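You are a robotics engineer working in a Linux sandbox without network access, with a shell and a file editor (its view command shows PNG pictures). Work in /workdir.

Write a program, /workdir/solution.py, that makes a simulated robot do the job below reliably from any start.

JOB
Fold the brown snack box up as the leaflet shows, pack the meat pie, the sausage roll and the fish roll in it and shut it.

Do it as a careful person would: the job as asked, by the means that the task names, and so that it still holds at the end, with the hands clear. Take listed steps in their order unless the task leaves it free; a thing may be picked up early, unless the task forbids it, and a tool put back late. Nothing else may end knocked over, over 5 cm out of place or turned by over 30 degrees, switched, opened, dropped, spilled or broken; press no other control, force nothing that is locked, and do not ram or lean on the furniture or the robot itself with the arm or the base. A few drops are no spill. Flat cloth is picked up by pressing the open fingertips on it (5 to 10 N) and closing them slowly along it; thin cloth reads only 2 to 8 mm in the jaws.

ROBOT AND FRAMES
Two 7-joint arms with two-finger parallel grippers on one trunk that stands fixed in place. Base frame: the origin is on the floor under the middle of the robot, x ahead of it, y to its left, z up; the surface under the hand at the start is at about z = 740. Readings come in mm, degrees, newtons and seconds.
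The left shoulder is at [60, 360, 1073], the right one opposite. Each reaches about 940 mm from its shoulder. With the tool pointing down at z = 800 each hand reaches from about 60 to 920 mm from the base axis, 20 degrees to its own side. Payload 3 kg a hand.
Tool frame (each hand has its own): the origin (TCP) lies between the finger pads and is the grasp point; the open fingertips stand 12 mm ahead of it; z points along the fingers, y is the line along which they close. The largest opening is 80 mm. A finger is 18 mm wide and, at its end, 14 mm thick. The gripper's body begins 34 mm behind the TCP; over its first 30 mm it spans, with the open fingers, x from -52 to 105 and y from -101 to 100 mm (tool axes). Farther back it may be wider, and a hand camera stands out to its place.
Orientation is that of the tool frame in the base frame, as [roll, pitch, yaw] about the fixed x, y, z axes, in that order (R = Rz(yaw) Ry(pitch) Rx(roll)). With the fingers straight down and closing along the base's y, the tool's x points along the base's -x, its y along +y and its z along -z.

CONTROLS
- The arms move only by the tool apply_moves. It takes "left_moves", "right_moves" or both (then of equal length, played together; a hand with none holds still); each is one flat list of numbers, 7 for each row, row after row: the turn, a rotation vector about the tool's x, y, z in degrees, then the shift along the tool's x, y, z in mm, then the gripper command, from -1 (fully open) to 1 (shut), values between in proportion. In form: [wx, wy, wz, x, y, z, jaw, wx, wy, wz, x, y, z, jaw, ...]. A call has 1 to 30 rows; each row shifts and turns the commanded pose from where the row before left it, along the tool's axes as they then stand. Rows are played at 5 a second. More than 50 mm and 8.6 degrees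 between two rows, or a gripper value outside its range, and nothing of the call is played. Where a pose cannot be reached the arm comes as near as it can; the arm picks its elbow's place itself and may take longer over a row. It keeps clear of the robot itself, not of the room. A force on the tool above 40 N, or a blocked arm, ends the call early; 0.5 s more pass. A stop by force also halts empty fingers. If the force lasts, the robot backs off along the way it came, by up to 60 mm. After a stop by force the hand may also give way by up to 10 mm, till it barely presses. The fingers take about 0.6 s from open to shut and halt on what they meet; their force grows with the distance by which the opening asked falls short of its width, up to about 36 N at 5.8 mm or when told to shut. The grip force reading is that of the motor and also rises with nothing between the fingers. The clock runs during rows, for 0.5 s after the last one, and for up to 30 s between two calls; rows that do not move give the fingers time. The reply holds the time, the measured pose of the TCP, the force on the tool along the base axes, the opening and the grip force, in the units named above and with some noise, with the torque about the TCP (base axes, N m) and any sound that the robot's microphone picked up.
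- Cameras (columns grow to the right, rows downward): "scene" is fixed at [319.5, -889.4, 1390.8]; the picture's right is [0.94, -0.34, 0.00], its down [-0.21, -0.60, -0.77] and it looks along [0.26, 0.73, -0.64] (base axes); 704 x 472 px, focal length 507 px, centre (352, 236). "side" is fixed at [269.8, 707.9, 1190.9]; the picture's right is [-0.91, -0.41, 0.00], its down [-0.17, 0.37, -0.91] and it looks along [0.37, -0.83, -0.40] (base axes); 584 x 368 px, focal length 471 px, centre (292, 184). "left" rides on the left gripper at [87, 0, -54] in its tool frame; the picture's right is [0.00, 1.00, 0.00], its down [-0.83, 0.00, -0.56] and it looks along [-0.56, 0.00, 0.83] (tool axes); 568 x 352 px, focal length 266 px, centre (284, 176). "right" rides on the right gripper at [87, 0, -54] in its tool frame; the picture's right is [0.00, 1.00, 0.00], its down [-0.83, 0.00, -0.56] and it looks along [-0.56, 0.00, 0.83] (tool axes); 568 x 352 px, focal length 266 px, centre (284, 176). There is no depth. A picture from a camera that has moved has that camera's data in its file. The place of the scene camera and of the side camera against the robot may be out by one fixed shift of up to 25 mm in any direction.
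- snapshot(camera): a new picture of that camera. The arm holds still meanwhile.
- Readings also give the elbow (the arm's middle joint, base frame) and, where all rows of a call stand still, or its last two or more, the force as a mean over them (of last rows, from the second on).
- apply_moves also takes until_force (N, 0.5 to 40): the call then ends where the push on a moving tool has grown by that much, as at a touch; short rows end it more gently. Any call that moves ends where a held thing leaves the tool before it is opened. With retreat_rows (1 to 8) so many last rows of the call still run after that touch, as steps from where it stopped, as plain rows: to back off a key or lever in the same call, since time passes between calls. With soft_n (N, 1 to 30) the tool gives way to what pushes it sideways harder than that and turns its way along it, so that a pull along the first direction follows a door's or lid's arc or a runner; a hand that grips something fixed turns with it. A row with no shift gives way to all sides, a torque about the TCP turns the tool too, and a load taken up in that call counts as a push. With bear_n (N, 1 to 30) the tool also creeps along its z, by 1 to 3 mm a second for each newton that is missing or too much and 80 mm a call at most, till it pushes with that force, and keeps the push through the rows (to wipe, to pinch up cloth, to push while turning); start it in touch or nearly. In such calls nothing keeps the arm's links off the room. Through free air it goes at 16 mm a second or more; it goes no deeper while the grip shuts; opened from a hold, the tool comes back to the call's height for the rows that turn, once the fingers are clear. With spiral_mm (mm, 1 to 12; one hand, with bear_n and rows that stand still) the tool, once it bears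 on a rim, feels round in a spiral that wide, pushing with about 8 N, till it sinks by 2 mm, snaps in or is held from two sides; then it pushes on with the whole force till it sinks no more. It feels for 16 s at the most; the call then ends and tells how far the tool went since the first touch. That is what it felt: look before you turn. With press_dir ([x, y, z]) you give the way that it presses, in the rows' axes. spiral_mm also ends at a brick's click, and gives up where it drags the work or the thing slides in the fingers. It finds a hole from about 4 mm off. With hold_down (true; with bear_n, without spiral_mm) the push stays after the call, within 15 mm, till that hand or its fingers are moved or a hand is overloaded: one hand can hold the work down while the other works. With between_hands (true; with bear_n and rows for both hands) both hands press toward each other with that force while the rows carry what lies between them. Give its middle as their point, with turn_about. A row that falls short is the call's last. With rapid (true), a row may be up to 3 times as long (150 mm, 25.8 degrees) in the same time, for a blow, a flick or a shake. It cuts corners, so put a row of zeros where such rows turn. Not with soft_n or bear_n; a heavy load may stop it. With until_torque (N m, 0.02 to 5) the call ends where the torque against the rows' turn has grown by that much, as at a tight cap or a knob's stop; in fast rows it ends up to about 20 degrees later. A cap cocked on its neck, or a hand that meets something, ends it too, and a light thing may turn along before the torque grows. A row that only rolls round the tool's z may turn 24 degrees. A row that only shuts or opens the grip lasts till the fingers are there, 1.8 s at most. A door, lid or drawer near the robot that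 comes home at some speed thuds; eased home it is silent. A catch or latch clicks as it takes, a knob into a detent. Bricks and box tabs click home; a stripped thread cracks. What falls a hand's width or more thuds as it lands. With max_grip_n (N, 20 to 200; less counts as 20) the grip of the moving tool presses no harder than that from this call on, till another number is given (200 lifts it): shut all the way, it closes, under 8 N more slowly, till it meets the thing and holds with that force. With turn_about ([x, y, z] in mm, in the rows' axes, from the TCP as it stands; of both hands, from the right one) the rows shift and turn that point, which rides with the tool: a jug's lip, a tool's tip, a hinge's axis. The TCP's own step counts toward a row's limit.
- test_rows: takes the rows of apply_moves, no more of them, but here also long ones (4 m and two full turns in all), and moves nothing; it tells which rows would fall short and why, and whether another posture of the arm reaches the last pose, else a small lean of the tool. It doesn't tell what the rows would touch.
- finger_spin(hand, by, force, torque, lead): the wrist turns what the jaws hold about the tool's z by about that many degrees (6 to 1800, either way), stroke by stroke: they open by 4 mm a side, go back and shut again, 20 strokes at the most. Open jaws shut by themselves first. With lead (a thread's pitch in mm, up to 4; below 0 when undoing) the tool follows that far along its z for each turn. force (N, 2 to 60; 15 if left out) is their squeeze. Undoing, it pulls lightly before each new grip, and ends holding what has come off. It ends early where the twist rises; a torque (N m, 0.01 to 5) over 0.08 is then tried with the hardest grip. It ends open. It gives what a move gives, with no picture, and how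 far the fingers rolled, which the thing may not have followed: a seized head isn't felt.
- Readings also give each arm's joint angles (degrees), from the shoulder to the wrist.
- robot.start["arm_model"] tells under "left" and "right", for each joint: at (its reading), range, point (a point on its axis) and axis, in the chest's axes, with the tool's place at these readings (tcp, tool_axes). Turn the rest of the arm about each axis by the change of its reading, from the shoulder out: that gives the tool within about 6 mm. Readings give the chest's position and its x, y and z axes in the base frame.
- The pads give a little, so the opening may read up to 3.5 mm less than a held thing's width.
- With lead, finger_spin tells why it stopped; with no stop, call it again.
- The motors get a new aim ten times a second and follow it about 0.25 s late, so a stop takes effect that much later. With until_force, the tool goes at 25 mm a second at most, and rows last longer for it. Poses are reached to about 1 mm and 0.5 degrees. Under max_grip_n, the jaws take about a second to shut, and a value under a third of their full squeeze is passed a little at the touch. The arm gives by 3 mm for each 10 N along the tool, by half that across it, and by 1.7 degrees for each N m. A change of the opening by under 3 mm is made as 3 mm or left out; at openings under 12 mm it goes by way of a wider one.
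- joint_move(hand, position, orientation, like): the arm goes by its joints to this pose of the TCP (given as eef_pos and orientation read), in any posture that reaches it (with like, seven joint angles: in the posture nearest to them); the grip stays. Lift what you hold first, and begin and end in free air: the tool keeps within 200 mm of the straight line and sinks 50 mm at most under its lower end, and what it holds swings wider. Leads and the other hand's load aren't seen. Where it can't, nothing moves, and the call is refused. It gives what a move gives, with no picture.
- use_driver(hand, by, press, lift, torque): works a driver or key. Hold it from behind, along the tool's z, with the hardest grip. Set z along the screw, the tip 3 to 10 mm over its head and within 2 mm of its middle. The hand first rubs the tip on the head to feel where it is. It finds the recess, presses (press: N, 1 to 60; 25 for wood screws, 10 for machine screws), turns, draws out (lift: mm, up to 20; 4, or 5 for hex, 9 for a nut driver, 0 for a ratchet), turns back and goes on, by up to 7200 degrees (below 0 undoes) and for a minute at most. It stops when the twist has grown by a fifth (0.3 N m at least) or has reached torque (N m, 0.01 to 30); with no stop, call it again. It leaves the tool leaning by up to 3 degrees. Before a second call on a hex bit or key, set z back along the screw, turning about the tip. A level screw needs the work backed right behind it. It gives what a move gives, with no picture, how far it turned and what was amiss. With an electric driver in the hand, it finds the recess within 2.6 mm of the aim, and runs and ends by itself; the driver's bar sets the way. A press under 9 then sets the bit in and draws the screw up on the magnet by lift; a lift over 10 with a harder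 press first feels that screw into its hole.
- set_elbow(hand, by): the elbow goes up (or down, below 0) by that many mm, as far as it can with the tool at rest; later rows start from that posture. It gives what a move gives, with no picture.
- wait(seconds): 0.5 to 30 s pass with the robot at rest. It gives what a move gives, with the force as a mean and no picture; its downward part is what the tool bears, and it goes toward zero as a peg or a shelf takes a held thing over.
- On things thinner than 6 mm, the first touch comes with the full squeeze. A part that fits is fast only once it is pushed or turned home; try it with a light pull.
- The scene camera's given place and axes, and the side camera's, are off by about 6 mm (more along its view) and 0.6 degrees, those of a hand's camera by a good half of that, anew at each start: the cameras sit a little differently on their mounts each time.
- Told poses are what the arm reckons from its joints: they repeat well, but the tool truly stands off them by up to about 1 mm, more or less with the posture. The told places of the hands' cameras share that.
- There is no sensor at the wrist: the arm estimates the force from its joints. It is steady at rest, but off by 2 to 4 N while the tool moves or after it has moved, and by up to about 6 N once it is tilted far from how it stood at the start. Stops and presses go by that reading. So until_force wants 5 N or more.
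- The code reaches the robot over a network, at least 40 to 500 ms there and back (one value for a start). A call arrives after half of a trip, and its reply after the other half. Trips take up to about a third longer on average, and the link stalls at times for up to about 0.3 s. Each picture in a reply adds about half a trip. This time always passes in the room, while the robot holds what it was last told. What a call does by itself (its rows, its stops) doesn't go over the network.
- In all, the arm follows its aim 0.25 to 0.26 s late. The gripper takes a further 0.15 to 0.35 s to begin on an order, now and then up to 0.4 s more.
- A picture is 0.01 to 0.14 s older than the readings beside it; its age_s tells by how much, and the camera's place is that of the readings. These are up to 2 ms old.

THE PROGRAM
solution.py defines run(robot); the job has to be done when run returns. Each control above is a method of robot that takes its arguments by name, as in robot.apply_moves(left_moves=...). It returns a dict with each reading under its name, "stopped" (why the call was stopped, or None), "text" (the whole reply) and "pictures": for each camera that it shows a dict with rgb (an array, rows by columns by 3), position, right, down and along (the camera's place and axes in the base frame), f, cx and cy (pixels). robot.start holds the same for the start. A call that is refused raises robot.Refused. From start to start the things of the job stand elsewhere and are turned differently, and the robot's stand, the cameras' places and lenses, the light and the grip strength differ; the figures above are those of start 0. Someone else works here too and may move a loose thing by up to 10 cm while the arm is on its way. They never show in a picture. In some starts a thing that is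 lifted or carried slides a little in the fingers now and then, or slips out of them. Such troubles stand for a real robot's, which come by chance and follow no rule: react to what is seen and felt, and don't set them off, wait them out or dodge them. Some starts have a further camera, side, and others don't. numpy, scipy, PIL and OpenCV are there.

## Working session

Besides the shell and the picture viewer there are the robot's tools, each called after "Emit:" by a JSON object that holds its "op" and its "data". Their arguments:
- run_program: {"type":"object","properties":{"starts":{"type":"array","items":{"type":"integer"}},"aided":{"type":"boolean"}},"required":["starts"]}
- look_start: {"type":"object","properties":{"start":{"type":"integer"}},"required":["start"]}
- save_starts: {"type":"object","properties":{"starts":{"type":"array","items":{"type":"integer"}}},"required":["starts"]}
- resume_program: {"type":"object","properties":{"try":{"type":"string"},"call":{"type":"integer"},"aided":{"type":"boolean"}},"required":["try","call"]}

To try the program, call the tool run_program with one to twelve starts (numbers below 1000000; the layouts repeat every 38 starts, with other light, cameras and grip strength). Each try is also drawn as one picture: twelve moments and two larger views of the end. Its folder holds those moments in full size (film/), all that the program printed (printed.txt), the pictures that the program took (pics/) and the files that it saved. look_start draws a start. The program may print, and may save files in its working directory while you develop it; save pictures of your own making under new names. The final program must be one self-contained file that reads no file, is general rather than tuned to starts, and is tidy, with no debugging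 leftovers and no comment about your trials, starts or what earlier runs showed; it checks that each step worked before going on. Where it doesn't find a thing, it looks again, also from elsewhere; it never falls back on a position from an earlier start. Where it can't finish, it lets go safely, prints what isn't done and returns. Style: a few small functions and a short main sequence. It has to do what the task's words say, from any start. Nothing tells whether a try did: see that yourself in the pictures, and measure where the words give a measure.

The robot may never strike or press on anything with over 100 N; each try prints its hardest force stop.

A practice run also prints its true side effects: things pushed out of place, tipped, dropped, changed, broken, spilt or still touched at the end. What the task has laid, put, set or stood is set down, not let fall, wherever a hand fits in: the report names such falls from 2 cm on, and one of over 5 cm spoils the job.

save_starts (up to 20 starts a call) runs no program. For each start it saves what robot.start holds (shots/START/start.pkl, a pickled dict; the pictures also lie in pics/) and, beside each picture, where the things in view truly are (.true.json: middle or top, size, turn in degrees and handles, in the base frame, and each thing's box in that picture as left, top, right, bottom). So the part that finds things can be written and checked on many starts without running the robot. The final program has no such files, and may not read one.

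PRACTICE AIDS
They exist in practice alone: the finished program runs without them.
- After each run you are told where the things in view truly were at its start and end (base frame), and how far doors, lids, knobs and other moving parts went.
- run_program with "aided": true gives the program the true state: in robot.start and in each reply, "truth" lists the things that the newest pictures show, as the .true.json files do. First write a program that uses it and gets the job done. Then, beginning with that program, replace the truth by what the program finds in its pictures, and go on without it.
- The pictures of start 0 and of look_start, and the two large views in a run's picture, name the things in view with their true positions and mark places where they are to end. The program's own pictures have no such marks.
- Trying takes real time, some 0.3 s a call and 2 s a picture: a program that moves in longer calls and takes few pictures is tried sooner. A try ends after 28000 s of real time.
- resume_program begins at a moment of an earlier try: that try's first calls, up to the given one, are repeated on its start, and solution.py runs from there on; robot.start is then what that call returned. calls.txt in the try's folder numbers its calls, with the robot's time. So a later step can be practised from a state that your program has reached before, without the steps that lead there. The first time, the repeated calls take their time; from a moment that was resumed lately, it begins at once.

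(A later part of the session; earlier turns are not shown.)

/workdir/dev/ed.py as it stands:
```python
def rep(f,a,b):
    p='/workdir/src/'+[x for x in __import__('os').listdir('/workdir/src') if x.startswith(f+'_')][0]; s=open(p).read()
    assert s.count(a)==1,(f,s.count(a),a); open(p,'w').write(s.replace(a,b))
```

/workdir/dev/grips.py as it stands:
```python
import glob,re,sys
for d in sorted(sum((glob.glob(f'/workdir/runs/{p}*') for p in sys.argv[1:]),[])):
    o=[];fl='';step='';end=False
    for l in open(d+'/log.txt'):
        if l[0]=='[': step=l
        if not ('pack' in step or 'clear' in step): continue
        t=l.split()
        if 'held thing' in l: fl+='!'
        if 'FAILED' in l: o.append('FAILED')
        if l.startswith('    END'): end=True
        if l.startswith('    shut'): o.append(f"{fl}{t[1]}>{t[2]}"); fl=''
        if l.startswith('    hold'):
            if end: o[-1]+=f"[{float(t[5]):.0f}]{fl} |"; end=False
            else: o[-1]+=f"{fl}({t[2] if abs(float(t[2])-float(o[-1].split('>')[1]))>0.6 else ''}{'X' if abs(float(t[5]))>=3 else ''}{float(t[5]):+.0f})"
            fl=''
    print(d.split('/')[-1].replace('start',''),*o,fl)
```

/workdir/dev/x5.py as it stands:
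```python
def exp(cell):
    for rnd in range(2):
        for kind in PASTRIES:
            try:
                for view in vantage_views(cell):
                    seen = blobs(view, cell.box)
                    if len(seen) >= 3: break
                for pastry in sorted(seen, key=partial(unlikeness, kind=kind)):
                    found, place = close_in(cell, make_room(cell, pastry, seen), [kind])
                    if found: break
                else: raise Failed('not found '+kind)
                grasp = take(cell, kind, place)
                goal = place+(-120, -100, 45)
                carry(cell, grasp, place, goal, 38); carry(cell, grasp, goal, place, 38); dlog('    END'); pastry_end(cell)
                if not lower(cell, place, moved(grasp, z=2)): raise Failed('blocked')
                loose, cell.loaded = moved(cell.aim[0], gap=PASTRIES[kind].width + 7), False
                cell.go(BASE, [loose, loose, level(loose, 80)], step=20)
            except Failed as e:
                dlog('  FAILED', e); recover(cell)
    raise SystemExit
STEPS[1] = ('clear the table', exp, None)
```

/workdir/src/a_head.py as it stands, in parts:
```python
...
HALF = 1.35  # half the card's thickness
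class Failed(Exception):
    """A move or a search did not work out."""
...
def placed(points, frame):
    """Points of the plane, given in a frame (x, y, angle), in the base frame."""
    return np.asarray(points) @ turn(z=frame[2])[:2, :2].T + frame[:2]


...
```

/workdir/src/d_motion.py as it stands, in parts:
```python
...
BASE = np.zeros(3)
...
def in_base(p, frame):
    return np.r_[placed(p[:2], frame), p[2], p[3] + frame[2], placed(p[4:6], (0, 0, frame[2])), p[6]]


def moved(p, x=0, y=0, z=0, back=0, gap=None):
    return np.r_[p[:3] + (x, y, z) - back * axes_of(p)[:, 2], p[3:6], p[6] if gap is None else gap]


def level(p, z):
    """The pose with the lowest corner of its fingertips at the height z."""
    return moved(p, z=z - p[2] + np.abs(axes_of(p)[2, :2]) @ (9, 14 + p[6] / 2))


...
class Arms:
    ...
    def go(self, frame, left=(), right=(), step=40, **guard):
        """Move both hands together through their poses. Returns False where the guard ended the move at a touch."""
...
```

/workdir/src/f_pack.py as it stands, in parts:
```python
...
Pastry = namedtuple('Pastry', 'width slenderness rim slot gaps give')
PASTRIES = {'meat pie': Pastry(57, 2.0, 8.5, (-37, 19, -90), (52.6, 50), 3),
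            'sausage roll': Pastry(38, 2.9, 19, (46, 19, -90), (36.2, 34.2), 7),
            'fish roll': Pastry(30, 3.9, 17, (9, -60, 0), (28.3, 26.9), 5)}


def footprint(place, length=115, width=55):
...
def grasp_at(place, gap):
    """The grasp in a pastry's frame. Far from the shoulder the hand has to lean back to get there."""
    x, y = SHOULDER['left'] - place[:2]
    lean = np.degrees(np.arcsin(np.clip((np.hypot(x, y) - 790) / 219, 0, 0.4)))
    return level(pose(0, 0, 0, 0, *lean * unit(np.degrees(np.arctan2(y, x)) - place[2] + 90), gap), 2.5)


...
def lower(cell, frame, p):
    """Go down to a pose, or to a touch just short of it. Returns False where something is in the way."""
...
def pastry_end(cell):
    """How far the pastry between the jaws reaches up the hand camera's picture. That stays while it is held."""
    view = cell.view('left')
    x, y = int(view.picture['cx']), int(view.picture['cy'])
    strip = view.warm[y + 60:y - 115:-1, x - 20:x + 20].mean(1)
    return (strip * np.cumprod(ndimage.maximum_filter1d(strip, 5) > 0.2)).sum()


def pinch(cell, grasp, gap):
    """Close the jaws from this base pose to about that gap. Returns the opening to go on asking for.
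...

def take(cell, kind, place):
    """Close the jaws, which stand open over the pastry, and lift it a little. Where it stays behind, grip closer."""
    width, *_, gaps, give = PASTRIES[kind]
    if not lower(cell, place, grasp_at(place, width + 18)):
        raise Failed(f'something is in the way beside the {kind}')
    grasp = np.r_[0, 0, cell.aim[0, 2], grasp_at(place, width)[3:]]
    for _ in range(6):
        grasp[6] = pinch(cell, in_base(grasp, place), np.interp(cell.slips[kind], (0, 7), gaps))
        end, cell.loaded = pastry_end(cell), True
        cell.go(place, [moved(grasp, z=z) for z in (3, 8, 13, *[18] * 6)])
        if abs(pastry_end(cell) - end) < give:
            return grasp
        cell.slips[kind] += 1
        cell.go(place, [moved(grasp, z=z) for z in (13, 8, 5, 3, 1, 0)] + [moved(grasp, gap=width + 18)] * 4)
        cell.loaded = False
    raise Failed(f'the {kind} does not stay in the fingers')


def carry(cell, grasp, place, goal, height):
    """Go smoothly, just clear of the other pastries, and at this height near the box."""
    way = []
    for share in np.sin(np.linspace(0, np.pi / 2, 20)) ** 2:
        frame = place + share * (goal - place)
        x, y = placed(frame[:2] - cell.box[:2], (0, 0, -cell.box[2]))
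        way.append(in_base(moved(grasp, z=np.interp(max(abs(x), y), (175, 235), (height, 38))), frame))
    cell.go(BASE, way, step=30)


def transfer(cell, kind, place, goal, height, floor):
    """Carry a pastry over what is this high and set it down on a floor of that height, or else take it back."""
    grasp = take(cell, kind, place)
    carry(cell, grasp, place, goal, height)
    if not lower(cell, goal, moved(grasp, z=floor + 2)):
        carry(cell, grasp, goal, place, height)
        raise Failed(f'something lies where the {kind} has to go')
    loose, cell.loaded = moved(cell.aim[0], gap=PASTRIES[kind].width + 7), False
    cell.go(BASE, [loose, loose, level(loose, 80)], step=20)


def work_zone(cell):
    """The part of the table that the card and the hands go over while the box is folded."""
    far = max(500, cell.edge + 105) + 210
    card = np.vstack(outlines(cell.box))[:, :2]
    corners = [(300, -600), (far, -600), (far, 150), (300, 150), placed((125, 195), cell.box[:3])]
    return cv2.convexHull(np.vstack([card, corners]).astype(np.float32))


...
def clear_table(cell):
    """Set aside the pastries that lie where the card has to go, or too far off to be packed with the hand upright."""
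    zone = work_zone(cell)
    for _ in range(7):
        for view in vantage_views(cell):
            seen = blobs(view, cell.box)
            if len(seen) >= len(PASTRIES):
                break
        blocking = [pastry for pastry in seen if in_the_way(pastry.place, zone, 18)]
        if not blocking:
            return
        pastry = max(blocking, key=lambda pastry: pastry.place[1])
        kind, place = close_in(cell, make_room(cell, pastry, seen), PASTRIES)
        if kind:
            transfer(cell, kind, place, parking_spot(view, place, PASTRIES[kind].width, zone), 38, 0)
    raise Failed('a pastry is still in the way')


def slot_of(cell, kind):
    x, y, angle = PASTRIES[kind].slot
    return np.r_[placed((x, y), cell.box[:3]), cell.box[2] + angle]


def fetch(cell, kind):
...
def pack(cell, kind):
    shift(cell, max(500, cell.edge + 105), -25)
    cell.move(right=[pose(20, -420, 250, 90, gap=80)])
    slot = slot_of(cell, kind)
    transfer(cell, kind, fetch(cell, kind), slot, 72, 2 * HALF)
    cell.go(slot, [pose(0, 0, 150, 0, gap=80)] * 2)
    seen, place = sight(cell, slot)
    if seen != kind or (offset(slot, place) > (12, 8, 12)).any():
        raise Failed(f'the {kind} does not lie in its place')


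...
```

```bash
cd /workdir; python - <<'EOF'
exec(open('/workdir/dev/ed.py').read())
rep('f', "Pastry(57, 2.0, 8.5,", "Pastry(57, 2.0, 7.5,")
s=open('/workdir/src/f_pack.py').read()
a=s.index('def take(cell'); b=s.index('def work_zone')
new='''def take(cell, kind, place):
    """Grip the pastry under the open jaws and try the hold with a low bounce. Returns the grasp and the pastry's end.

    Where it stays behind, the next grip is closer. Where it tips, the next one also goes toward the end that sank.
    """
    width, *_, gaps, give = PASTRIES[kind]
    if not lower(cell, place, grasp_at(place, width + 18)):
        raise Failed(f'something is in the way beside the {kind}')
    grasp = np.r_[0, 0, cell.aim[0, 2], grasp_at(place, width)[3:]]
    for _ in range(6):
        grasp[6] = pinch(cell, in_base(grasp, place), np.interp(cell.slips[kind], (0, 7), gaps))
        end, cell.loaded = pastry_end(cell), True
        cell.go(place, [moved(grasp, z=z) for z in (3, 5, 19, 19, 5, 5, 19, 19, 19, 19)])
        change = pastry_end(cell) - end
        if abs(change) < give:
            return grasp, end
        cell.slips[kind] += 1
        loose = moved(grasp, gap=width + 18)
        grasp[0] += 2 * np.sign(change) * (change < 19)
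        cell.go(place, [moved(loose, z=z, gap=grasp[6]) for z in (13, 8, 5, 3, 1, 0)] + [loose] * 3
                + [moved(grasp, gap=width + 18)] * 2)
        cell.loaded = False
    raise Failed(f'the {kind} does not stay in the fingers')


def glide(start, end, pace):
    """Steps that ease off from the start and in to the end."""
    rows = 4 + int(np.max(np.abs(end - start) / pace))
    return [start + share * (end - start) for share in np.sin(np.linspace(0, np.pi / 2, rows)[1:]) ** 2]


def carry(cell, grasp, place, goal, height=LOW):
    lifted = moved(grasp, z=height)
    rise = glide(cell.aim[0], in_base(lifted, place), 5)
    cell.go(BASE, rise + [in_base(lifted, frame) for frame in glide(place, goal, (16, 16, 8))])


def transfer(cell, kind, place, goal, height=LOW, floor=0., halt=None):
    """Carry a pastry at this height and set it down on a floor of that height, or else take it back.

    With a halt, it stays low up to there, where the hold is looked at once more.
    """
    grasp, end = take(cell, kind, place)
    if halt is not None:
        carry(cell, grasp, place, halt)
        if abs(pastry_end(cell) - end) > 2.5 * PASTRIES[kind].give:
            cell.slips[kind] += 1
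            carry(cell, grasp, halt, place)
            raise Failed(f'the {kind} has slipped')
    carry(cell, grasp, place if halt is None else halt, goal, height)
    if not lower(cell, goal, moved(grasp, z=floor + 2)):
        carry(cell, grasp, goal, place, height)
        raise Failed(f'something lies where the {kind} has to go')
    loose, cell.loaded = moved(cell.aim[0], gap=PASTRIES[kind].width + 7), False
    cell.go(BASE, [loose, loose, level(loose, 80)], step=20)


'''
open('/workdir/src/f_pack.py','w').write(s[:a]+new+s[b:])
rep('f', "zone), 38, 0)", "zone))")
rep('f', """    slot = slot_of(cell, kind)
    transfer(cell, kind, fetch(cell, kind), slot, 72, 2 * HALF)
""", """    slot, place = slot_of(cell, kind), fetch(cell, kind)
    halt = np.r_[placed((PASTRIES[kind].slot[0], 170), cell.box[:3]), slot[2]]
    transfer(cell, kind, place, slot, HIGH, 2 * HALF, halt if place[1] > halt[1] else None)
""")
rep('f', """26.9), 5)}
""", """26.9), 5)}
LOW, HIGH = 38, 72  # the heights that take a pastry over the others and over the box's wall
""")
s=open('/workdir/dev/x5.py').read()
s=s.replace("grasp = take(","grasp, _ = take(")
open('/workdir/dev/x5.py','w').write(s)
s=open('/workdir/dev/grips.py').read()
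s=s.replace("        if l.startswith('    END'): end=True\n","        if l.startswith('    END') or (l.startswith('    hold') and last=='hold'): end=True\n")
s=s.replace("o=[];","last='';o=[];").replace("            fl=''\n","            fl=''\n        if t and t[0] in('hold','shut'): last=t[0]\n")
open('/workdir/dev/grips.py','w').write(s)
EOF
python mk.py
```

```text
1275 lines
```

Emit:
{"op": "run_program", "data": {"starts": [15,20,21,24,25,26,29,30], "aided": true}}

```text
start 15: the program ran to its end; ended at 926 s after 431 calls; force stops 0; side effects: none; picture: runs/121_start15/film.png
truly, at the start (base frame, mm): brown snack box middle [532.0, -201.0, 741.0], turned -170.0 degrees; meat pie middle [559.0, 133.0, 753.0], turned 47.0 degrees; brown snack box inside top [533.0, -203.0, 743.0], turned -170.0 degrees; sausage roll middle [740.0, 98.0, 753.0], turned 81.0 degrees; fish roll middle [641.0, 284.0, 752.0], turned 104.0 degrees; brown snack box back wall middle [553.0, -323.0, 741.0], turned to -0.0 degrees (shut 90.0, open 0.0); brown snack box left side middle [649.0, -181.0, 741.0], turned to 0.0 degrees (shut 90.0, open 0.0); brown snack box left back ear middle [669.0, -302.0, 741.0], turned to 0.0 degrees (shut 90.0, open 0.0); brown snack box right side middle [416.0, -221.0, 741.0], turned to 0.0 degrees (shut 90.0, open 0.0); brown snack box right back ear middle [437.0, -342.0, 741.0], turned to 0.0 degrees (shut 90.0, open 0.0); brown snack box front wall middle [512.0, -79.0, 741.0], turned to -0.0 degrees (shut 90.0, open 0.0); brown snack box inner wall middle [502.0, -21.0, 741.0], turned to -0.0 degrees (shut 90.0, open 0.0); brown snack box lid middle [573.0, -439.0, 741.0], turned to 0.0 degrees (shut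 90.0, open 0.0); brown snack box left front ear middle [628.0, -60.0, 741.0], turned to -0.0 degrees (shut 90.0, open 0.0); brown snack box wall top middle [507.0, -50.0, 741.0], turned to -0.0 degrees (shut 90.0, open 0.0); brown snack box left lid wing middle [680.0, -424.0, 741.0], turned to 0.0 degrees (shut 90.0, open 0.0)
truly, at the end (base frame, mm): brown snack box middle [498.0, -19.0, 741.0], turned 180.0 degrees; meat pie middle [462.0, -1.0, 756.0], turned 89.0 degrees; brown snack box inside top [498.0, -21.0, 743.0], turned 180.0 degrees; sausage roll middle [544.0, -3.0, 756.0], turned 90.0 degrees; fish roll middle [506.0, -81.0, 755.0], turned -180.0 degrees; brown snack box wall top middle [499.0, 74.0, 795.0], turned to 87.3 degrees (shut 90.0, open 0.0); brown snack box right front ear middle [437.0, 74.0, 768.0], turned to 89.6 degrees (shut 90.0, open 0.0); brown snack box front wall middle [499.0, 78.0, 768.0], turned to 89.5 degrees (shut 90.0, open 0.0); brown snack box inner wall middle [499.0, 71.0, 769.0], turned to 92.9 degrees (shut 90.0, open 0.0); brown snack box lid flap middle [499.0, 67.0, 766.0], turned to 85.2 degrees (shut 90.0, open 0.0); brown snack box right side middle [407.0, -19.0, 768.0], turned to 90.1 degrees (shut 90.0, open 0.0); brown snack box right lid wing middle [412.0, -23.0, 770.0], turned to 92.1 degrees (shut 90.0, open 0.0); brown snack box lid middle [498.0, -26.0, 791.0], turned to 93.6 degrees (shut 90.0, open 0.0); brown snack box left front ear middle [561.0, 74.0, 768.0], turned to 89.6 degrees (shut 90.0, open 0.0); brown snack box back wall middle [498.0, -117.0, 768.0], turned to 88.4 degrees (shut 90.0, open 0.0); brown snack box left back ear middle [561.0, -110.0, 768.0], turned to 95.8 degrees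 (shut 90.0, open 0.0)
truly, parts that move: brown snack box back wall turns from 90 (shut) to 0 (open) degrees: -0 at the start, -5.1 to 90.7 on the way, 88.4 at the end; brown snack box left side turns from 90 (shut) to 0 (open) degrees: 0 at the start, 0 to 155.2 on the way, 89.4 at the end; brown snack box left back ear turns from 90 (shut) to 0 (open) degrees: 0 at the start, -55.2 to 171.2 on the way, 95.8 at the end; brown snack box right side turns from 90 (shut) to 0 (open) degrees: 0 at the start, 0 to 157.9 on the way, 90.1 at the end; brown snack box right back ear turns from 90 (shut) to 0 (open) degrees: 0 at the start, -68.5 to 167.4 on the way, 95.6 at the end; brown snack box front wall turns from 90 (shut) to 0 (open) degrees: -0 at the start, -0.1 to 90.6 on the way, 89.5 at the end; brown snack box inner wall turns from 90 (shut) to 0 (open) degrees: -0 at the start, -8.1 to 108.3 on the way, 92.9 at the end; brown snack box lid turns from 90 (shut) to 0 (open) degrees: 0 at the start, -2.1 to 93.6 on the way, 93.6 at the end
The box is folded, packed and shut.

start 20: the program ran to its end; ended at 962 s after 405 calls; force stops 0; side effects: none; picture: runs/121_start20/film.png
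truly, at the start (base frame, mm): brown snack box middle [594.0, -205.0, 741.0], turned -175.0 degrees; meat pie middle [483.0, 105.0, 753.0], turned 117.0 degrees; brown snack box inside top [594.0, -207.0, 743.0], turned -175.0 degrees; sausage roll middle [634.0, 150.0, 753.0], turned 175.0 degrees; fish roll middle [641.0, 279.0, 752.0], turned -113.0 degrees; brown snack box right side middle [476.0, -215.0, 741.0], turned to 0.0 degrees (shut 90.0, open 0.0); brown snack box front wall middle [584.0, -82.0, 741.0], turned to -0.0 degrees (shut 90.0, open 0.0); brown snack box right front ear middle [466.0, -93.0, 741.0], turned to -0.0 degrees (shut 90.0, open 0.0); brown snack box wall top middle [581.0, -53.0, 741.0], turned to -0.0 degrees (shut 90.0, open 0.0); brown snack box back wall middle [605.0, -328.0, 741.0], turned to -0.0 degrees (shut 90.0, open 0.0); brown snack box left side middle [712.0, -195.0, 741.0], turned to 0.0 degrees (shut 90.0, open 0.0); brown snack box right back ear middle [487.0, -337.0, 741.0], turned to 0.0 degrees (shut 90.0, open 0.0); brown snack box inner wall middle [579.0, -23.0, 741.0], turned to -0.0 degrees (shut 90.0, open 0.0); brown snack box left front ear middle [701.0, -73.0, 741.0], turned to -0.0 degrees (shut 90.0, open 0.0); brown snack box left back ear middle [722.0, -317.0, 741.0], turned to 0.0 degrees (shut 90.0, open 0.0); brown snack box lid middle [615.0, -446.0, 741.0], turned to 0.0 degrees (shut 90.0, open 0.0)
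truly, at the end (base frame, mm): brown snack box middle [496.0, -19.0, 741.0], turned -180.0 degrees; meat pie middle [460.0, -1.0, 756.0], turned 89.0 degrees; brown snack box inside top [496.0, -21.0, 743.0], turned -180.0 degrees; sausage roll middle [541.0, 0.0, 756.0], turned 90.0 degrees; fish roll middle [504.0, -78.0, 755.0], turned 0.0 degrees; brown snack box wall top middle [496.0, 74.0, 795.0], turned to 87.7 degrees (shut 90.0, open 0.0); brown snack box right front ear middle [434.0, 74.0, 768.0], turned to 89.6 degrees (shut 90.0, open 0.0); brown snack box front wall middle [496.0, 77.0, 768.0], turned to 89.5 degrees (shut 90.0, open 0.0); brown snack box inner wall middle [496.0, 71.0, 769.0], turned to 92.7 degrees (shut 90.0, open 0.0); brown snack box lid flap middle [496.0, 67.0, 769.0], turned to 85.8 degrees (shut 90.0, open 0.0); brown snack box right lid wing middle [410.0, -23.0, 772.0], turned to 91.8 degrees (shut 90.0, open 0.0); brown snack box right side middle [404.0, -19.0, 768.0], turned to 89.8 degrees (shut 90.0, open 0.0); brown snack box lid middle [496.0, -26.0, 793.0], turned to 92.8 degrees (shut 90.0, open 0.0); brown snack box left front ear middle [558.0, 74.0, 768.0], turned to 89.6 degrees (shut 90.0, open 0.0); brown snack box back wall middle [496.0, -117.0, 768.0], turned to 88.3 degrees (shut 90.0, open 0.0); brown snack box left back ear middle [559.0, -110.0, 768.0], turned to 94.8 degrees (shut 90.0, open 0.0)
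truly, parts that move: brown snack box right side turns from 90 (shut) to 0 (open) degrees: 0 at the start, 0 to 157.8 on the way, 89.8 at the end; brown snack box front wall turns from 90 (shut) to 0 (open) degrees: -0 at the start, -1.1 to 90.6 on the way, 89.5 at the end; brown snack box right front ear turns from 90 (shut) to 0 (open) degrees: -0 at the start, -68.1 to 144.4 on the way, 89.6 at the end; brown snack box wall top turns from 90 (shut) to 0 (open) degrees: -0 at the start, -0.1 to 142.8 on the way, 87.7 at the end; brown snack box back wall turns from 90 (shut) to 0 (open) degrees: -0 at the start, -3.4 to 90.7 on the way, 88.3 at the end; brown snack box left side turns from 90 (shut) to 0 (open) degrees: 0 at the start, 0 to 155.4 on the way, 89.4 at the end; brown snack box right back ear turns from 90 (shut) to 0 (open) degrees: 0 at the start, -68 to 168.9 on the way, 95.1 at the end; brown snack box inner wall turns from 90 (shut) to 0 (open) degrees: -0 at the start, -9.7 to 107.8 on the way, 92.7 at the end
Could not pack the sausage roll: something lies where the sausage roll has to go.
The box is folded, packed and shut.

start 21: the program ran to its end; ended at 937 s after 425 calls; force stops 0; side effects: none; picture: runs/121_start21/film.png
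truly, at the start (base frame, mm): brown snack box middle [662.0, -133.0, 741.0], turned -173.0 degrees; meat pie middle [467.0, 172.0, 753.0], turned 96.0 degrees; brown snack box inside top [662.0, -134.0, 743.0], turned -173.0 degrees; sausage roll middle [626.0, 305.0, 753.0], turned -91.0 degrees; fish roll middle [715.0, 173.0, 752.0], turned -102.0 degrees; brown snack box right side middle [545.0, -147.0, 741.0], turned to 0.0 degrees (shut 90.0, open 0.0); brown snack box back wall middle [677.0, -255.0, 741.0], turned to -0.0 degrees (shut 90.0, open 0.0); brown snack box right back ear middle [559.0, -269.0, 741.0], turned to 0.0 degrees (shut 90.0, open 0.0); brown snack box left side middle [779.0, -119.0, 741.0], turned to 0.0 degrees (shut 90.0, open 0.0); brown snack box front wall middle [647.0, -10.0, 741.0], turned to -0.0 degrees (shut 90.0, open 0.0); brown snack box right front ear middle [530.0, -25.0, 741.0], turned to -0.0 degrees (shut 90.0, open 0.0); brown snack box left back ear middle [794.0, -240.0, 741.0], turned to 0.0 degrees (shut 90.0, open 0.0); brown snack box lid middle [691.0, -372.0, 741.0], turned to 0.0 degrees (shut 90.0, open 0.0); brown snack box right lid wing middle [584.0, -389.0, 741.0], turned to 0.0 degrees (shut 90.0, open 0.0); brown snack box wall top middle [644.0, 19.0, 741.0], turned to -0.0 degrees (shut 90.0, open 0.0); brown snack box inner wall middle [640.0, 48.0, 741.0], turned to -0.0 degrees (shut 90.0, open 0.0)
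truly, at the end (base frame, mm): brown snack box middle [539.0, -20.0, 741.0], turned 180.0 degrees; meat pie middle [503.0, -2.0, 756.0], turned 90.0 degrees; brown snack box inside top [539.0, -22.0, 743.0], turned 180.0 degrees; sausage roll middle [584.0, -3.0, 756.0], turned -90.0 degrees; fish roll middle [543.0, -83.0, 755.0], turned 0.0 degrees; brown snack box wall top middle [540.0, 73.0, 795.0], turned to 85.1 degrees (shut 90.0, open 0.0); brown snack box right front ear middle [478.0, 74.0, 768.0], turned to 89.6 degrees (shut 90.0, open 0.0); brown snack box front wall middle [540.0, 77.0, 768.0], turned to 89.6 degrees (shut 90.0, open 0.0); brown snack box inner wall middle [540.0, 70.0, 769.0], turned to 95.3 degrees (shut 90.0, open 0.0); brown snack box lid flap middle [540.0, 66.0, 767.0], turned to 84.4 degrees (shut 90.0, open 0.0); brown snack box right side middle [448.0, -20.0, 768.0], turned to 90.2 degrees (shut 90.0, open 0.0); brown snack box right lid wing middle [453.0, -24.0, 771.0], turned to 91.5 degrees (shut 90.0, open 0.0); brown snack box lid middle [539.0, -27.0, 792.0], turned to 94.0 degrees (shut 90.0, open 0.0); brown snack box left front ear middle [602.0, 73.0, 768.0], turned to 89.6 degrees (shut 90.0, open 0.0); brown snack box back wall middle [539.0, -118.0, 768.0], turned to 87.8 degrees (shut 90.0, open 0.0); brown snack box left back ear middle [601.0, -114.0, 768.0], turned to 90.2 degrees (shut 90.0, open 0.0)
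truly, parts that move: brown snack box right side turns from 90 (shut) to 0 (open) degrees: 0 at the start, 0 to 158.2 on the way, 90.2 at the end; brown snack box back wall turns from 90 (shut) to 0 (open) degrees: -0 at the start, -4.3 to 90.6 on the way, 87.8 at the end; brown snack box right back ear turns from 90 (shut) to 0 (open) degrees: 0 at the start, -69.3 to 168.6 on the way, 90.4 at the end; brown snack box left side turns from 90 (shut) to 0 (open) degrees: 0 at the start, -0.7 to 154.7 on the way, 89.6 at the end; brown snack box front wall turns from 90 (shut) to 0 (open) degrees: -0 at the start, -0.4 to 90.6 on the way, 89.6 at the end; brown snack box right front ear turns from 90 (shut) to 0 (open) degrees: -0 at the start, -69.4 to 143.7 on the way, 89.6 at the end; brown snack box left back ear turns from 90 (shut) to 0 (open) degrees: 0 at the start, -53.8 to 167 on the way, 90.2 at the end; brown snack box lid turns from 90 (shut) to 0 (open) degrees: 0 at the start, -2 to 94 on the way, 94 at the end
Could not fold up the far side: the far side stands at -1 degrees.
The box is folded, packed and shut.

start 24: the program ran to its end; ended at 790 s after 355 calls; force stops 0; side effects: none; picture: runs/121_start24/film.png
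truly, at the start (base frame, mm): brown snack box middle [636.0, -60.0, 741.0], turned 161.0 degrees; meat pie middle [486.0, 327.0, 753.0], turned 74.0 degrees; brown snack box inside top [635.0, -61.0, 743.0], turned 161.0 degrees; sausage roll middle [681.0, 254.0, 753.0], turned -176.0 degrees; fish roll middle [660.0, 190.0, 752.0], turned -10.0 degrees; brown snack box back wall middle [595.0, -176.0, 741.0], turned to -0.0 degrees (shut 90.0, open 0.0); brown snack box right back ear middle [484.0, -136.0, 741.0], turned to 0.0 degrees (shut 90.0, open 0.0); brown snack box lid middle [555.0, -287.0, 741.0], turned to 0.0 degrees (shut 90.0, open 0.0); brown snack box right side middle [525.0, -20.0, 741.0], turned to 0.0 degrees (shut 90.0, open 0.0); brown snack box left back ear middle [706.0, -215.0, 741.0], turned to 0.0 degrees (shut 90.0, open 0.0); brown snack box right lid wing middle [453.0, -255.0, 741.0], turned to 0.0 degrees (shut 90.0, open 0.0); brown snack box left side middle [747.0, -99.0, 741.0], turned to 0.0 degrees (shut 90.0, open 0.0); brown snack box left lid wing middle [656.0, -327.0, 741.0], turned to 0.0 degrees (shut 90.0, open 0.0); brown snack box front wall middle [677.0, 56.0, 741.0], turned to -0.0 degrees (shut 90.0, open 0.0); brown snack box lid flap middle [518.0, -394.0, 741.0], turned to 0.0 degrees (shut 90.0, open 0.0); brown snack box right front ear middle [566.0, 95.0, 741.0], turned to -0.0 degrees (shut 90.0, open 0.0)
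truly, at the end (base frame, mm): brown snack box middle [534.0, -20.0, 741.0], turned 180.0 degrees; meat pie middle [498.0, -1.0, 756.0], turned 90.0 degrees; brown snack box inside top [534.0, -22.0, 743.0], turned 180.0 degrees; sausage roll middle [580.0, -3.0, 756.0], turned 89.0 degrees; fish roll middle [541.0, -82.0, 755.0], turned 0.0 degrees; brown snack box wall top middle [535.0, 73.0, 795.0], turned to 87.5 degrees (shut 90.0, open 0.0); brown snack box right front ear middle [473.0, 73.0, 768.0], turned to 89.6 degrees (shut 90.0, open 0.0); brown snack box front wall middle [535.0, 76.0, 768.0], turned to 89.5 degrees (shut 90.0, open 0.0); brown snack box inner wall middle [535.0, 70.0, 769.0], turned to 93.0 degrees (shut 90.0, open 0.0); brown snack box lid flap middle [535.0, 65.0, 767.0], turned to 84.7 degrees (shut 90.0, open 0.0); brown snack box right side middle [443.0, -20.0, 768.0], turned to 90.1 degrees (shut 90.0, open 0.0); brown snack box right lid wing middle [448.0, -24.0, 771.0], turned to 93.0 degrees (shut 90.0, open 0.0); brown snack box lid middle [534.0, -27.0, 792.0], turned to 93.8 degrees (shut 90.0, open 0.0); brown snack box left front ear middle [597.0, 72.0, 768.0], turned to 89.6 degrees (shut 90.0, open 0.0); brown snack box back wall middle [533.0, -118.0, 768.0], turned to 88.1 degrees (shut 90.0, open 0.0); brown snack box left back ear middle [596.0, -113.0, 768.0], turned to 92.7 degrees (shut 90.0, open 0.0)
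truly, parts that move: brown snack box back wall turns from 90 (shut) to 0 (open) degrees: -0 at the start, -4.6 to 90.6 on the way, 88.1 at the end; brown snack box right back ear turns from 90 (shut) to 0 (open) degrees: 0 at the start, -70.6 to 167.7 on the way, 93 at the end; brown snack box lid turns from 90 (shut) to 0 (open) degrees: 0 at the start, -2.1 to 93.8 on the way, 93.8 at the end; brown snack box right side turns from 90 (shut) to 0 (open) degrees: 0 at the start, 0 to 158.6 on the way, 90.1 at the end; brown snack box left back ear turns from 90 (shut) to 0 (open) degrees: 0 at the start, -54.2 to 167.3 on the way, 92.7 at the end; brown snack box right lid wing turns from 90 (shut) to 0 (open) degrees: 0 at the start, 0 to 163.8 on the way, 93 at the end; brown snack box left side turns from 90 (shut) to 0 (open) degrees: 0 at the start, 0 to 155.2 on the way, 89.4 at the end; brown snack box left lid wing turns from 90 (shut) to 0 (open) degrees: 0 at the start, 0 to 162.3 on the way, 92.6 at the end
The box is folded, packed and shut.

start 25: the program ran to its end; ended at 885 s after 407 calls; force stops 1, the hardest at 45 N; side effects: none; picture: runs/121_start25/film.png
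truly, at the start (base frame, mm): brown snack box middle [573.0, -126.0, 741.0], turned 168.0 degrees; meat pie middle [456.0, 385.0, 753.0], turned 95.0 degrees; brown snack box inside top [573.0, -127.0, 743.0], turned 168.0 degrees; sausage roll middle [829.0, 206.0, 753.0], turned 86.0 degrees; fish roll middle [683.0, 300.0, 752.0], turned 97.0 degrees; brown snack box right side middle [458.0, -102.0, 741.0], turned to 0.0 degrees (shut 90.0, open 0.0); brown snack box back wall middle [548.0, -246.0, 741.0], turned to -0.0 degrees (shut 90.0, open 0.0); brown snack box front wall middle [598.0, -5.0, 741.0], turned to -0.0 degrees (shut 90.0, open 0.0); brown snack box left side middle [689.0, -150.0, 741.0], turned to 0.0 degrees (shut 90.0, open 0.0); brown snack box wall top middle [604.0, 24.0, 741.0], turned to -0.0 degrees (shut 90.0, open 0.0); brown snack box right back ear middle [433.0, -222.0, 741.0], turned to 0.0 degrees (shut 90.0, open 0.0); brown snack box right front ear middle [483.0, 18.0, 741.0], turned to -0.0 degrees (shut 90.0, open 0.0); brown snack box left back ear middle [664.0, -270.0, 741.0], turned to 0.0 degrees (shut 90.0, open 0.0); brown snack box left front ear middle [714.0, -30.0, 741.0], turned to -0.0 degrees (shut 90.0, open 0.0); brown snack box inner wall middle [610.0, 53.0, 741.0], turned to -0.0 degrees (shut 90.0, open 0.0); brown snack box lid middle [524.0, -362.0, 741.0], turned to 0.0 degrees (shut 90.0, open 0.0)
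truly, at the end (base frame, mm): brown snack box middle [495.0, -19.0, 741.0], turned 180.0 degrees; meat pie middle [460.0, -1.0, 756.0], turned 89.0 degrees; brown snack box inside top [495.0, -20.0, 743.0], turned 180.0 degrees; sausage roll middle [538.0, 0.0, 756.0], turned 91.0 degrees; fish roll middle [500.0, -81.0, 755.0], turned 180.0 degrees; brown snack box wall top middle [495.0, 75.0, 795.0], turned to 88.7 degrees (shut 90.0, open 0.0); brown snack box right front ear middle [433.0, 75.0, 768.0], turned to 89.6 degrees (shut 90.0, open 0.0); brown snack box front wall middle [495.0, 78.0, 768.0], turned to 89.5 degrees (shut 90.0, open 0.0); brown snack box inner wall middle [495.0, 72.0, 769.0], turned to 91.8 degrees (shut 90.0, open 0.0); brown snack box lid flap middle [495.0, 67.0, 766.0], turned to 84.2 degrees (shut 90.0, open 0.0); brown snack box right side middle [404.0, -18.0, 768.0], turned to 90.1 degrees (shut 90.0, open 0.0); brown snack box right lid wing middle [408.0, -23.0, 770.0], turned to 89.2 degrees (shut 90.0, open 0.0); brown snack box lid middle [495.0, -26.0, 791.0], turned to 94.1 degrees (shut 90.0, open 0.0); brown snack box left front ear middle [558.0, 75.0, 768.0], turned to 89.6 degrees (shut 90.0, open 0.0); brown snack box back wall middle [495.0, -116.0, 768.0], turned to 87.7 degrees (shut 90.0, open 0.0); brown snack box left back ear middle [557.0, -112.0, 768.0], turned to 89.5 degrees (shut 90.0, open 0.0)
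truly, parts that move: brown snack box right side turns from 90 (shut) to 0 (open) degrees: 0 at the start, 0 to 155 on the way, 90.1 at the end; brown snack box back wall turns from 90 (shut) to 0 (open) degrees: -0 at the start, -7.2 to 90.6 on the way, 87.7 at the end; brown snack box front wall turns from 90 (shut) to 0 (open) degrees: -0 at the start, -0.1 to 90.8 on the way, 89.5 at the end; brown snack box left side turns from 90 (shut) to 0 (open) degrees: 0 at the start, 0 to 154.8 on the way, 89.5 at the end; brown snack box wall top turns from 90 (shut) to 0 (open) degrees: -0 at the start, -0.1 to 143.8 on the way, 88.7 at the end; brown snack box right back ear turns from 90 (shut) to 0 (open) degrees: 0 at the start, -58.8 to 165.6 on the way, 89.6 at the end; brown snack box right front ear turns from 90 (shut) to 0 (open) degrees: -0 at the start, -58.9 to 143.8 on the way, 89.6 at the end; brown snack box left back ear turns from 90 (shut) to 0 (open) degrees: 0 at the start, -52.9 to 169.4 on the way, 89.5 at the end
Could not fold up the far side: stopped in row 20 (left hand): the force on the tool passed its limit at 45 N (the readings are from after the stop); the commanded pose is now the measured one.
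Could not pack the sausage roll: something lies where the sausage roll has to go.
The box is folded, packed and shut.

start 26: the program ran to its end; ended at 341 s after 189 calls; force stops 0; side effects: none; picture: runs/121_start26/film.png
truly, at the start (base frame, mm): brown snack box middle [670.0, -176.0, 741.0], turned -165.0 degrees; meat pie middle [525.0, 190.0, 753.0], turned -95.0 degrees; brown snack box inside top [670.0, -177.0, 743.0], turned -165.0 degrees; sausage roll middle [664.0, 201.0, 753.0], turned -14.0 degrees; fish roll middle [816.0, 130.0, 752.0], turned -164.0 degrees; brown snack box right back ear middle [587.0, -324.0, 741.0], turned to 0.0 degrees (shut 90.0, open 0.0); brown snack box back wall middle [701.0, -295.0, 741.0], turned to -0.0 degrees (shut 90.0, open 0.0); brown snack box right side middle [556.0, -206.0, 741.0], turned to 0.0 degrees (shut 90.0, open 0.0); brown snack box right lid wing middle [627.0, -440.0, 741.0], turned to 0.0 degrees (shut 90.0, open 0.0); brown snack box lid middle [731.0, -409.0, 741.0], turned to 0.0 degrees (shut 90.0, open 0.0); brown snack box left back ear middle [815.0, -265.0, 741.0], turned to 0.0 degrees (shut 90.0, open 0.0); brown snack box left side middle [784.0, -146.0, 741.0], turned to 0.0 degrees (shut 90.0, open 0.0); brown snack box left lid wing middle [836.0, -386.0, 741.0], turned to 0.0 degrees (shut 90.0, open 0.0); brown snack box right front ear middle [525.0, -87.0, 741.0], turned to -0.0 degrees (shut 90.0, open 0.0); brown snack box front wall middle [639.0, -57.0, 741.0], turned to -0.0 degrees (shut 90.0, open 0.0); brown snack box lid flap middle [759.0, -519.0, 741.0], turned to 0.0 degrees (shut 90.0, open 0.0)
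truly, at the end (base frame, mm): brown snack box middle [670.0, -176.0, 741.0], turned -165.0 degrees; meat pie middle [520.0, 349.0, 753.0], turned -90.0 degrees; brown snack box inside top [670.0, -177.0, 743.0], turned -165.0 degrees; sausage roll middle [663.0, 322.0, 753.0], turned -90.0 degrees; fish roll middle [877.0, 82.0, 752.0], turned -171.0 degrees; brown snack box right front ear middle [525.0, -87.0, 741.0], turned to -0.0 degrees (shut 90.0, open 0.0); brown snack box wall top middle [631.0, -28.0, 741.0], turned to -0.0 degrees (shut 90.0, open 0.0); brown snack box front wall middle [639.0, -57.0, 741.0], turned to -0.0 degrees (shut 90.0, open 0.0); brown snack box inner wall middle [624.0, 1.0, 741.0], turned to -0.0 degrees (shut 90.0, open 0.0); brown snack box lid middle [731.0, -409.0, 741.0], turned to 0.0 degrees (shut 90.0, open 0.0); brown snack box lid flap middle [759.0, -519.0, 741.0], turned to 0.0 degrees (shut 90.0, open 0.0); brown snack box right side middle [556.0, -206.0, 741.0], turned to 0.0 degrees (shut 90.0, open 0.0); brown snack box left lid wing middle [836.0, -386.0, 741.0], turned to 0.0 degrees (shut 90.0, open 0.0); brown snack box right lid wing middle [627.0, -440.0, 741.0], turned to 0.0 degrees (shut 90.0, open 0.0); brown snack box back wall middle [701.0, -295.0, 741.0], turned to -0.0 degrees (shut 90.0, open 0.0); brown snack box left front ear middle [753.0, -28.0, 741.0], turned to -0.0 degrees (shut 90.0, open 0.0)
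truly, parts that move: brown snack box right back ear turns from 90 (shut) to 0 (open) degrees: 0 at the start, 0 to 0 on the way, 0 at the end; brown snack box back wall turns from 90 (shut) to 0 (open) degrees: -0 at the start, -0 to -0 on the way, -0 at the end; brown snack box right side turns from 90 (shut) to 0 (open) degrees: 0 at the start, 0 to 0 on the way, 0 at the end; brown snack box right lid wing turns from 90 (shut) to 0 (open) degrees: 0 at the start, 0 to 0 on the way, 0 at the end; brown snack box lid turns from 90 (shut) to 0 (open) degrees: 0 at the start, 0 to 0 on the way, 0 at the end; brown snack box left back ear turns from 90 (shut) to 0 (open) degrees: 0 at the start, 0 to 0 on the way, 0 at the end; brown snack box left side turns from 90 (shut) to 0 (open) degrees: 0 at the start, 0 to 0 on the way, 0 at the end; brown snack box left lid wing turns from 90 (shut) to 0 (open) degrees: 0 at the start, 0 to 0 on the way, 0 at the end
Could not clear the table: hand out of reach, approached as far as the arm can: row 10 (row 10: the arm is stretched; short by 3.0 mm and 0.0 degrees).
Could not clear the table: hand out of reach, approached as far as the arm can: row 10 (row 10: the arm is stretched; short by 4.0 mm and 0.0 degrees).
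Could not clear the table: the fish roll does not stay in the fingers.
Not done: clear the table, lay the card along the edge, fold up the near side, loosen the crease of the inner wall, fold up the far side, turn in the front ears, turn in the back ears, fold the inner wall, raise the front wall, roll the inner wall over, tuck in the back ears, raise the back wall, fold the near wing, fold the far wing, fold the flap, pack the meat pie, pack the sausage roll, pack the fish roll, shut the lid.

start 29: the program ran to its end; ended at 843 s after 360 calls; force stops 0; side effects: none; picture: runs/121_start29/film.png
truly, at the start (base frame, mm): brown snack box middle [593.0, -100.0, 741.0], turned 173.0 degrees; meat pie middle [458.0, 222.0, 753.0], turned 116.0 degrees; brown snack box inside top [593.0, -101.0, 743.0], turned 173.0 degrees; sausage roll middle [760.0, 309.0, 753.0], turned 30.0 degrees; fish roll middle [605.0, 231.0, 752.0], turned 121.0 degrees; brown snack box left back ear middle [697.0, -235.0, 741.0], turned to 0.0 degrees (shut 90.0, open 0.0); brown snack box back wall middle [579.0, -222.0, 741.0], turned to -0.0 degrees (shut 90.0, open 0.0); brown snack box left lid wing middle [673.0, -355.0, 741.0], turned to 0.0 degrees (shut 90.0, open 0.0); brown snack box lid middle [566.0, -339.0, 741.0], turned to 0.0 degrees (shut 90.0, open 0.0); brown snack box left side middle [711.0, -113.0, 741.0], turned to 0.0 degrees (shut 90.0, open 0.0); brown snack box right back ear middle [462.0, -208.0, 741.0], turned to 0.0 degrees (shut 90.0, open 0.0); brown snack box right lid wing middle [458.0, -330.0, 741.0], turned to 0.0 degrees (shut 90.0, open 0.0); brown snack box right side middle [476.0, -86.0, 741.0], turned to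 0.0 degrees (shut 90.0, open 0.0); brown snack box lid flap middle [553.0, -452.0, 741.0], turned to 0.0 degrees (shut 90.0, open 0.0); brown snack box left front ear middle [724.0, 9.0, 741.0], turned to -0.0 degrees (shut 90.0, open 0.0); brown snack box front wall middle [607.0, 23.0, 741.0], turned to -0.0 degrees (shut 90.0, open 0.0)
truly, at the end (base frame, mm): brown snack box middle [496.0, -19.0, 741.0], turned -179.0 degrees; meat pie middle [459.0, 1.0, 756.0], turned 90.0 degrees; brown snack box inside top [496.0, -20.0, 743.0], turned -179.0 degrees; sausage roll middle [541.0, -3.0, 756.0], turned -89.0 degrees; fish roll middle [505.0, -80.0, 755.0], turned -179.0 degrees; brown snack box wall top middle [495.0, 75.0, 795.0], turned to 89.3 degrees (shut 90.0, open 0.0); brown snack box right front ear middle [433.0, 74.0, 768.0], turned to 89.6 degrees (shut 90.0, open 0.0); brown snack box front wall middle [495.0, 78.0, 768.0], turned to 89.5 degrees (shut 90.0, open 0.0); brown snack box inner wall middle [495.0, 72.0, 768.0], turned to 91.1 degrees (shut 90.0, open 0.0); brown snack box lid flap middle [495.0, 67.0, 766.0], turned to 84.8 degrees (shut 90.0, open 0.0); brown snack box right side middle [405.0, -20.0, 768.0], turned to 90.1 degrees (shut 90.0, open 0.0); brown snack box right lid wing middle [410.0, -23.0, 770.0], turned to 93.1 degrees (shut 90.0, open 0.0); brown snack box lid middle [496.0, -25.0, 791.0], turned to 93.6 degrees (shut 90.0, open 0.0); brown snack box left front ear middle [557.0, 75.0, 768.0], turned to 89.6 degrees (shut 90.0, open 0.0); brown snack box back wall middle [497.0, -116.0, 768.0], turned to 88.3 degrees (shut 90.0, open 0.0); brown snack box left back ear middle [559.0, -109.0, 768.0], turned to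 94.4 degrees (shut 90.0, open 0.0)
truly, parts that move: brown snack box left back ear turns from 90 (shut) to 0 (open) degrees: 0 at the start, -54.5 to 167.3 on the way, 94.4 at the end; brown snack box back wall turns from 90 (shut) to 0 (open) degrees: -0 at the start, -7.7 to 90.6 on the way, 88.3 at the end; brown snack box left lid wing turns from 90 (shut) to 0 (open) degrees: 0 at the start, 0 to 161.8 on the way, 92.6 at the end; brown snack box lid turns from 90 (shut) to 0 (open) degrees: 0 at the start, -2.1 to 93.6 on the way, 93.6 at the end; brown snack box left side turns from 90 (shut) to 0 (open) degrees: 0 at the start, 0 to 155.2 on the way, 89.2 at the end; brown snack box right back ear turns from 90 (shut) to 0 (open) degrees: 0 at the start, -68.1 to 168.6 on the way, 94.7 at the end; brown snack box right lid wing turns from 90 (shut) to 0 (open) degrees: 0 at the start, 0 to 163 on the way, 93.1 at the end; brown snack box right side turns from 90 (shut) to 0 (open) degrees: 0 at the start, 0 to 157.9 on the way, 90.1 at the end
The box is folded, packed and shut.

start 30: the program ran to its end; ended at 1038 s after 408 calls; force stops 0; side effects: none; picture: runs/121_start30/film.png
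truly, at the start (base frame, mm): brown snack box middle [655.0, -61.0, 741.0], turned 164.0 degrees; meat pie middle [545.0, 237.0, 753.0], turned 63.0 degrees; brown snack box inside top [655.0, -63.0, 743.0], turned 164.0 degrees; sausage roll middle [669.0, 377.0, 753.0], turned -180.0 degrees; fish roll middle [747.0, 256.0, 752.0], turned 27.0 degrees; brown snack box back wall middle [621.0, -180.0, 741.0], turned to -0.0 degrees (shut 90.0, open 0.0); brown snack box left back ear middle [735.0, -212.0, 741.0], turned to 0.0 degrees (shut 90.0, open 0.0); brown snack box left side middle [769.0, -94.0, 741.0], turned to 0.0 degrees (shut 90.0, open 0.0); brown snack box lid middle [589.0, -293.0, 741.0], turned to 0.0 degrees (shut 90.0, open 0.0); brown snack box right back ear middle [508.0, -146.0, 741.0], turned to 0.0 degrees (shut 90.0, open 0.0); brown snack box left lid wing middle [691.0, -326.0, 741.0], turned to 0.0 degrees (shut 90.0, open 0.0); brown snack box right side middle [542.0, -29.0, 741.0], turned to 0.0 degrees (shut 90.0, open 0.0); brown snack box front wall middle [690.0, 57.0, 741.0], turned to -0.0 degrees (shut 90.0, open 0.0); brown snack box left front ear middle [803.0, 24.0, 741.0], turned to -0.0 degrees (shut 90.0, open 0.0); leaflet middle [973.0, -109.0, 873.0], turned -83.0 degrees; brown snack box right lid wing middle [484.0, -267.0, 741.0], turned to 0.0 degrees (shut 90.0, open 0.0)
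truly, at the end (base frame, mm): brown snack box middle [583.0, -18.0, 741.0], turned -180.0 degrees; meat pie middle [546.0, 1.0, 756.0], turned 90.0 degrees; brown snack box inside top [583.0, -20.0, 743.0], turned -180.0 degrees; sausage roll middle [626.0, 0.0, 756.0], turned 91.0 degrees; fish roll middle [592.0, -77.0, 755.0], turned 1.0 degrees; brown snack box wall top middle [582.0, 76.0, 795.0], turned to 90.1 degrees (shut 90.0, open 0.0); brown snack box right front ear middle [520.0, 75.0, 768.0], turned to 89.6 degrees (shut 90.0, open 0.0); brown snack box front wall middle [582.0, 79.0, 768.0], turned to 89.5 degrees (shut 90.0, open 0.0); brown snack box inner wall middle [582.0, 72.0, 768.0], turned to 89.4 degrees (shut 90.0, open 0.0); brown snack box lid flap middle [582.0, 68.0, 768.0], turned to 86.1 degrees (shut 90.0, open 0.0); brown snack box right side middle [491.0, -18.0, 768.0], turned to 90.0 degrees (shut 90.0, open 0.0); brown snack box right lid wing middle [497.0, -22.0, 771.0], turned to 92.7 degrees (shut 90.0, open 0.0); brown snack box lid middle [583.0, -25.0, 792.0], turned to 93.4 degrees (shut 90.0, open 0.0); brown snack box left front ear middle [644.0, 76.0, 768.0], turned to 89.6 degrees (shut 90.0, open 0.0); brown snack box back wall middle [584.0, -115.0, 768.0], turned to 88.0 degrees (shut 90.0, open 0.0); brown snack box left back ear middle [646.0, -109.0, 768.0], turned to 92.8 degrees (shut 90.0, open 0.0)
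truly, parts that move: brown snack box back wall turns from 90 (shut) to 0 (open) degrees: -0 at the start, -4.9 to 90.6 on the way, 88 at the end; brown snack box left back ear turns from 90 (shut) to 0 (open) degrees: 0 at the start, -57.2 to 165.8 on the way, 92.8 at the end; brown snack box left side turns from 90 (shut) to 0 (open) degrees: 0 at the start, 0 to 154.6 on the way, 89.9 at the end; brown snack box lid turns from 90 (shut) to 0 (open) degrees: 0 at the start, -2.2 to 93.4 on the way, 93.4 at the end; brown snack box right back ear turns from 90 (shut) to 0 (open) degrees: 0 at the start, -63.8 to 169.2 on the way, 92.9 at the end; brown snack box left lid wing turns from 90 (shut) to 0 (open) degrees: 0 at the start, 0 to 161 on the way, 92.6 at the end; brown snack box right side turns from 90 (shut) to 0 (open) degrees: 0 at the start, 0 to 156.5 on the way, 90 at the end; brown snack box front wall turns from 90 (shut) to 0 (open) degrees: -0 at the start, -3.3 to 90.8 on the way, 89.5 at the end
Could not pack the meat pie: the meat pie has slipped.
Could not pack the sausage roll: something lies where the sausage roll has to go.
The box is folded, packed and shut.
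```

```bash
cd /workdir; python dev/grips.py 121_
```

```text
121_15 !52.6>51.5(+1) 37.8>36.3(+3) !52.6>53.2(X+28) !52.2>52.4(X-8) !51.9>52.0(X+14) !51.5>51.6(+1)[-0] | 37.5>36.1(X+3)[6] | 29.2>29.1(X+24) 28.9>27.5(X+8) 29.2>27.7(X+10) 29.4>27.8(X+23) 28.6>27.1(X+3)[2] | 
121_20 37.6>36.3(+3) !52.6>52.5(+1) !52.6>52.5(X+14) !52.2>52.2(+1)[-0] | 37.6>36.3(X+4)[7] | FAILED 37.6>36.3(X+3)[6] | 29.4>28.1(+1)[4] | 
121_21 29.9>28.3(+2) !52.6>52.6(+1) !52.6>52.4(+1)[-0] | 37.6>36.7(X+3)[6] | 29.9>28.6(+0)[3] | 
121_24 29.9>28.7(-0) !52.6>51.5(+1)[0] | 37.8>36.3(+2)[7] | 29.4>28.1(+1)[2] | 
121_25 37.6>36.3(X+4) !52.6>52.9(+1)[-0] | 37.6>36.3(X+4)[7] | FAILED 37.6>36.3(X+5)[11] | 29.9>28.1(+1)[4] | 
121_26 37.6>36.2(+2) !52.6>51.5(+1) !29.4>29.2(X+27) !29.6>29.2(X+18) 29.6>29.2(X+15) FAILED !29.1>28.7(X+12) !29.1>28.9(X+12) FAILED 29.1>28.7(X+17) !29.1>29.6(X+46) 28.6>28.6(X+44) 28.6>28.6(X+42) 28.6>28.2(X+42) 28.4>27.9(X+41) FAILED 
121_29 !52.6>51.5(+0) 29.8>28.3(+0) !52.6>51.6(+1)[-0] | 37.4>36.0(+1)[6] | 29.6>28.1(+1)[3] | 
121_30 !52.6>51.1(+1) 52.6>52.9(+1)[-74]! | FAILED !52.2>51.1(+1)[-0] | 37.6>36.3(+2)[11] | FAILED 37.6>36.3(+1)[6] | 29.1>28.1(+1)[2] | 
```

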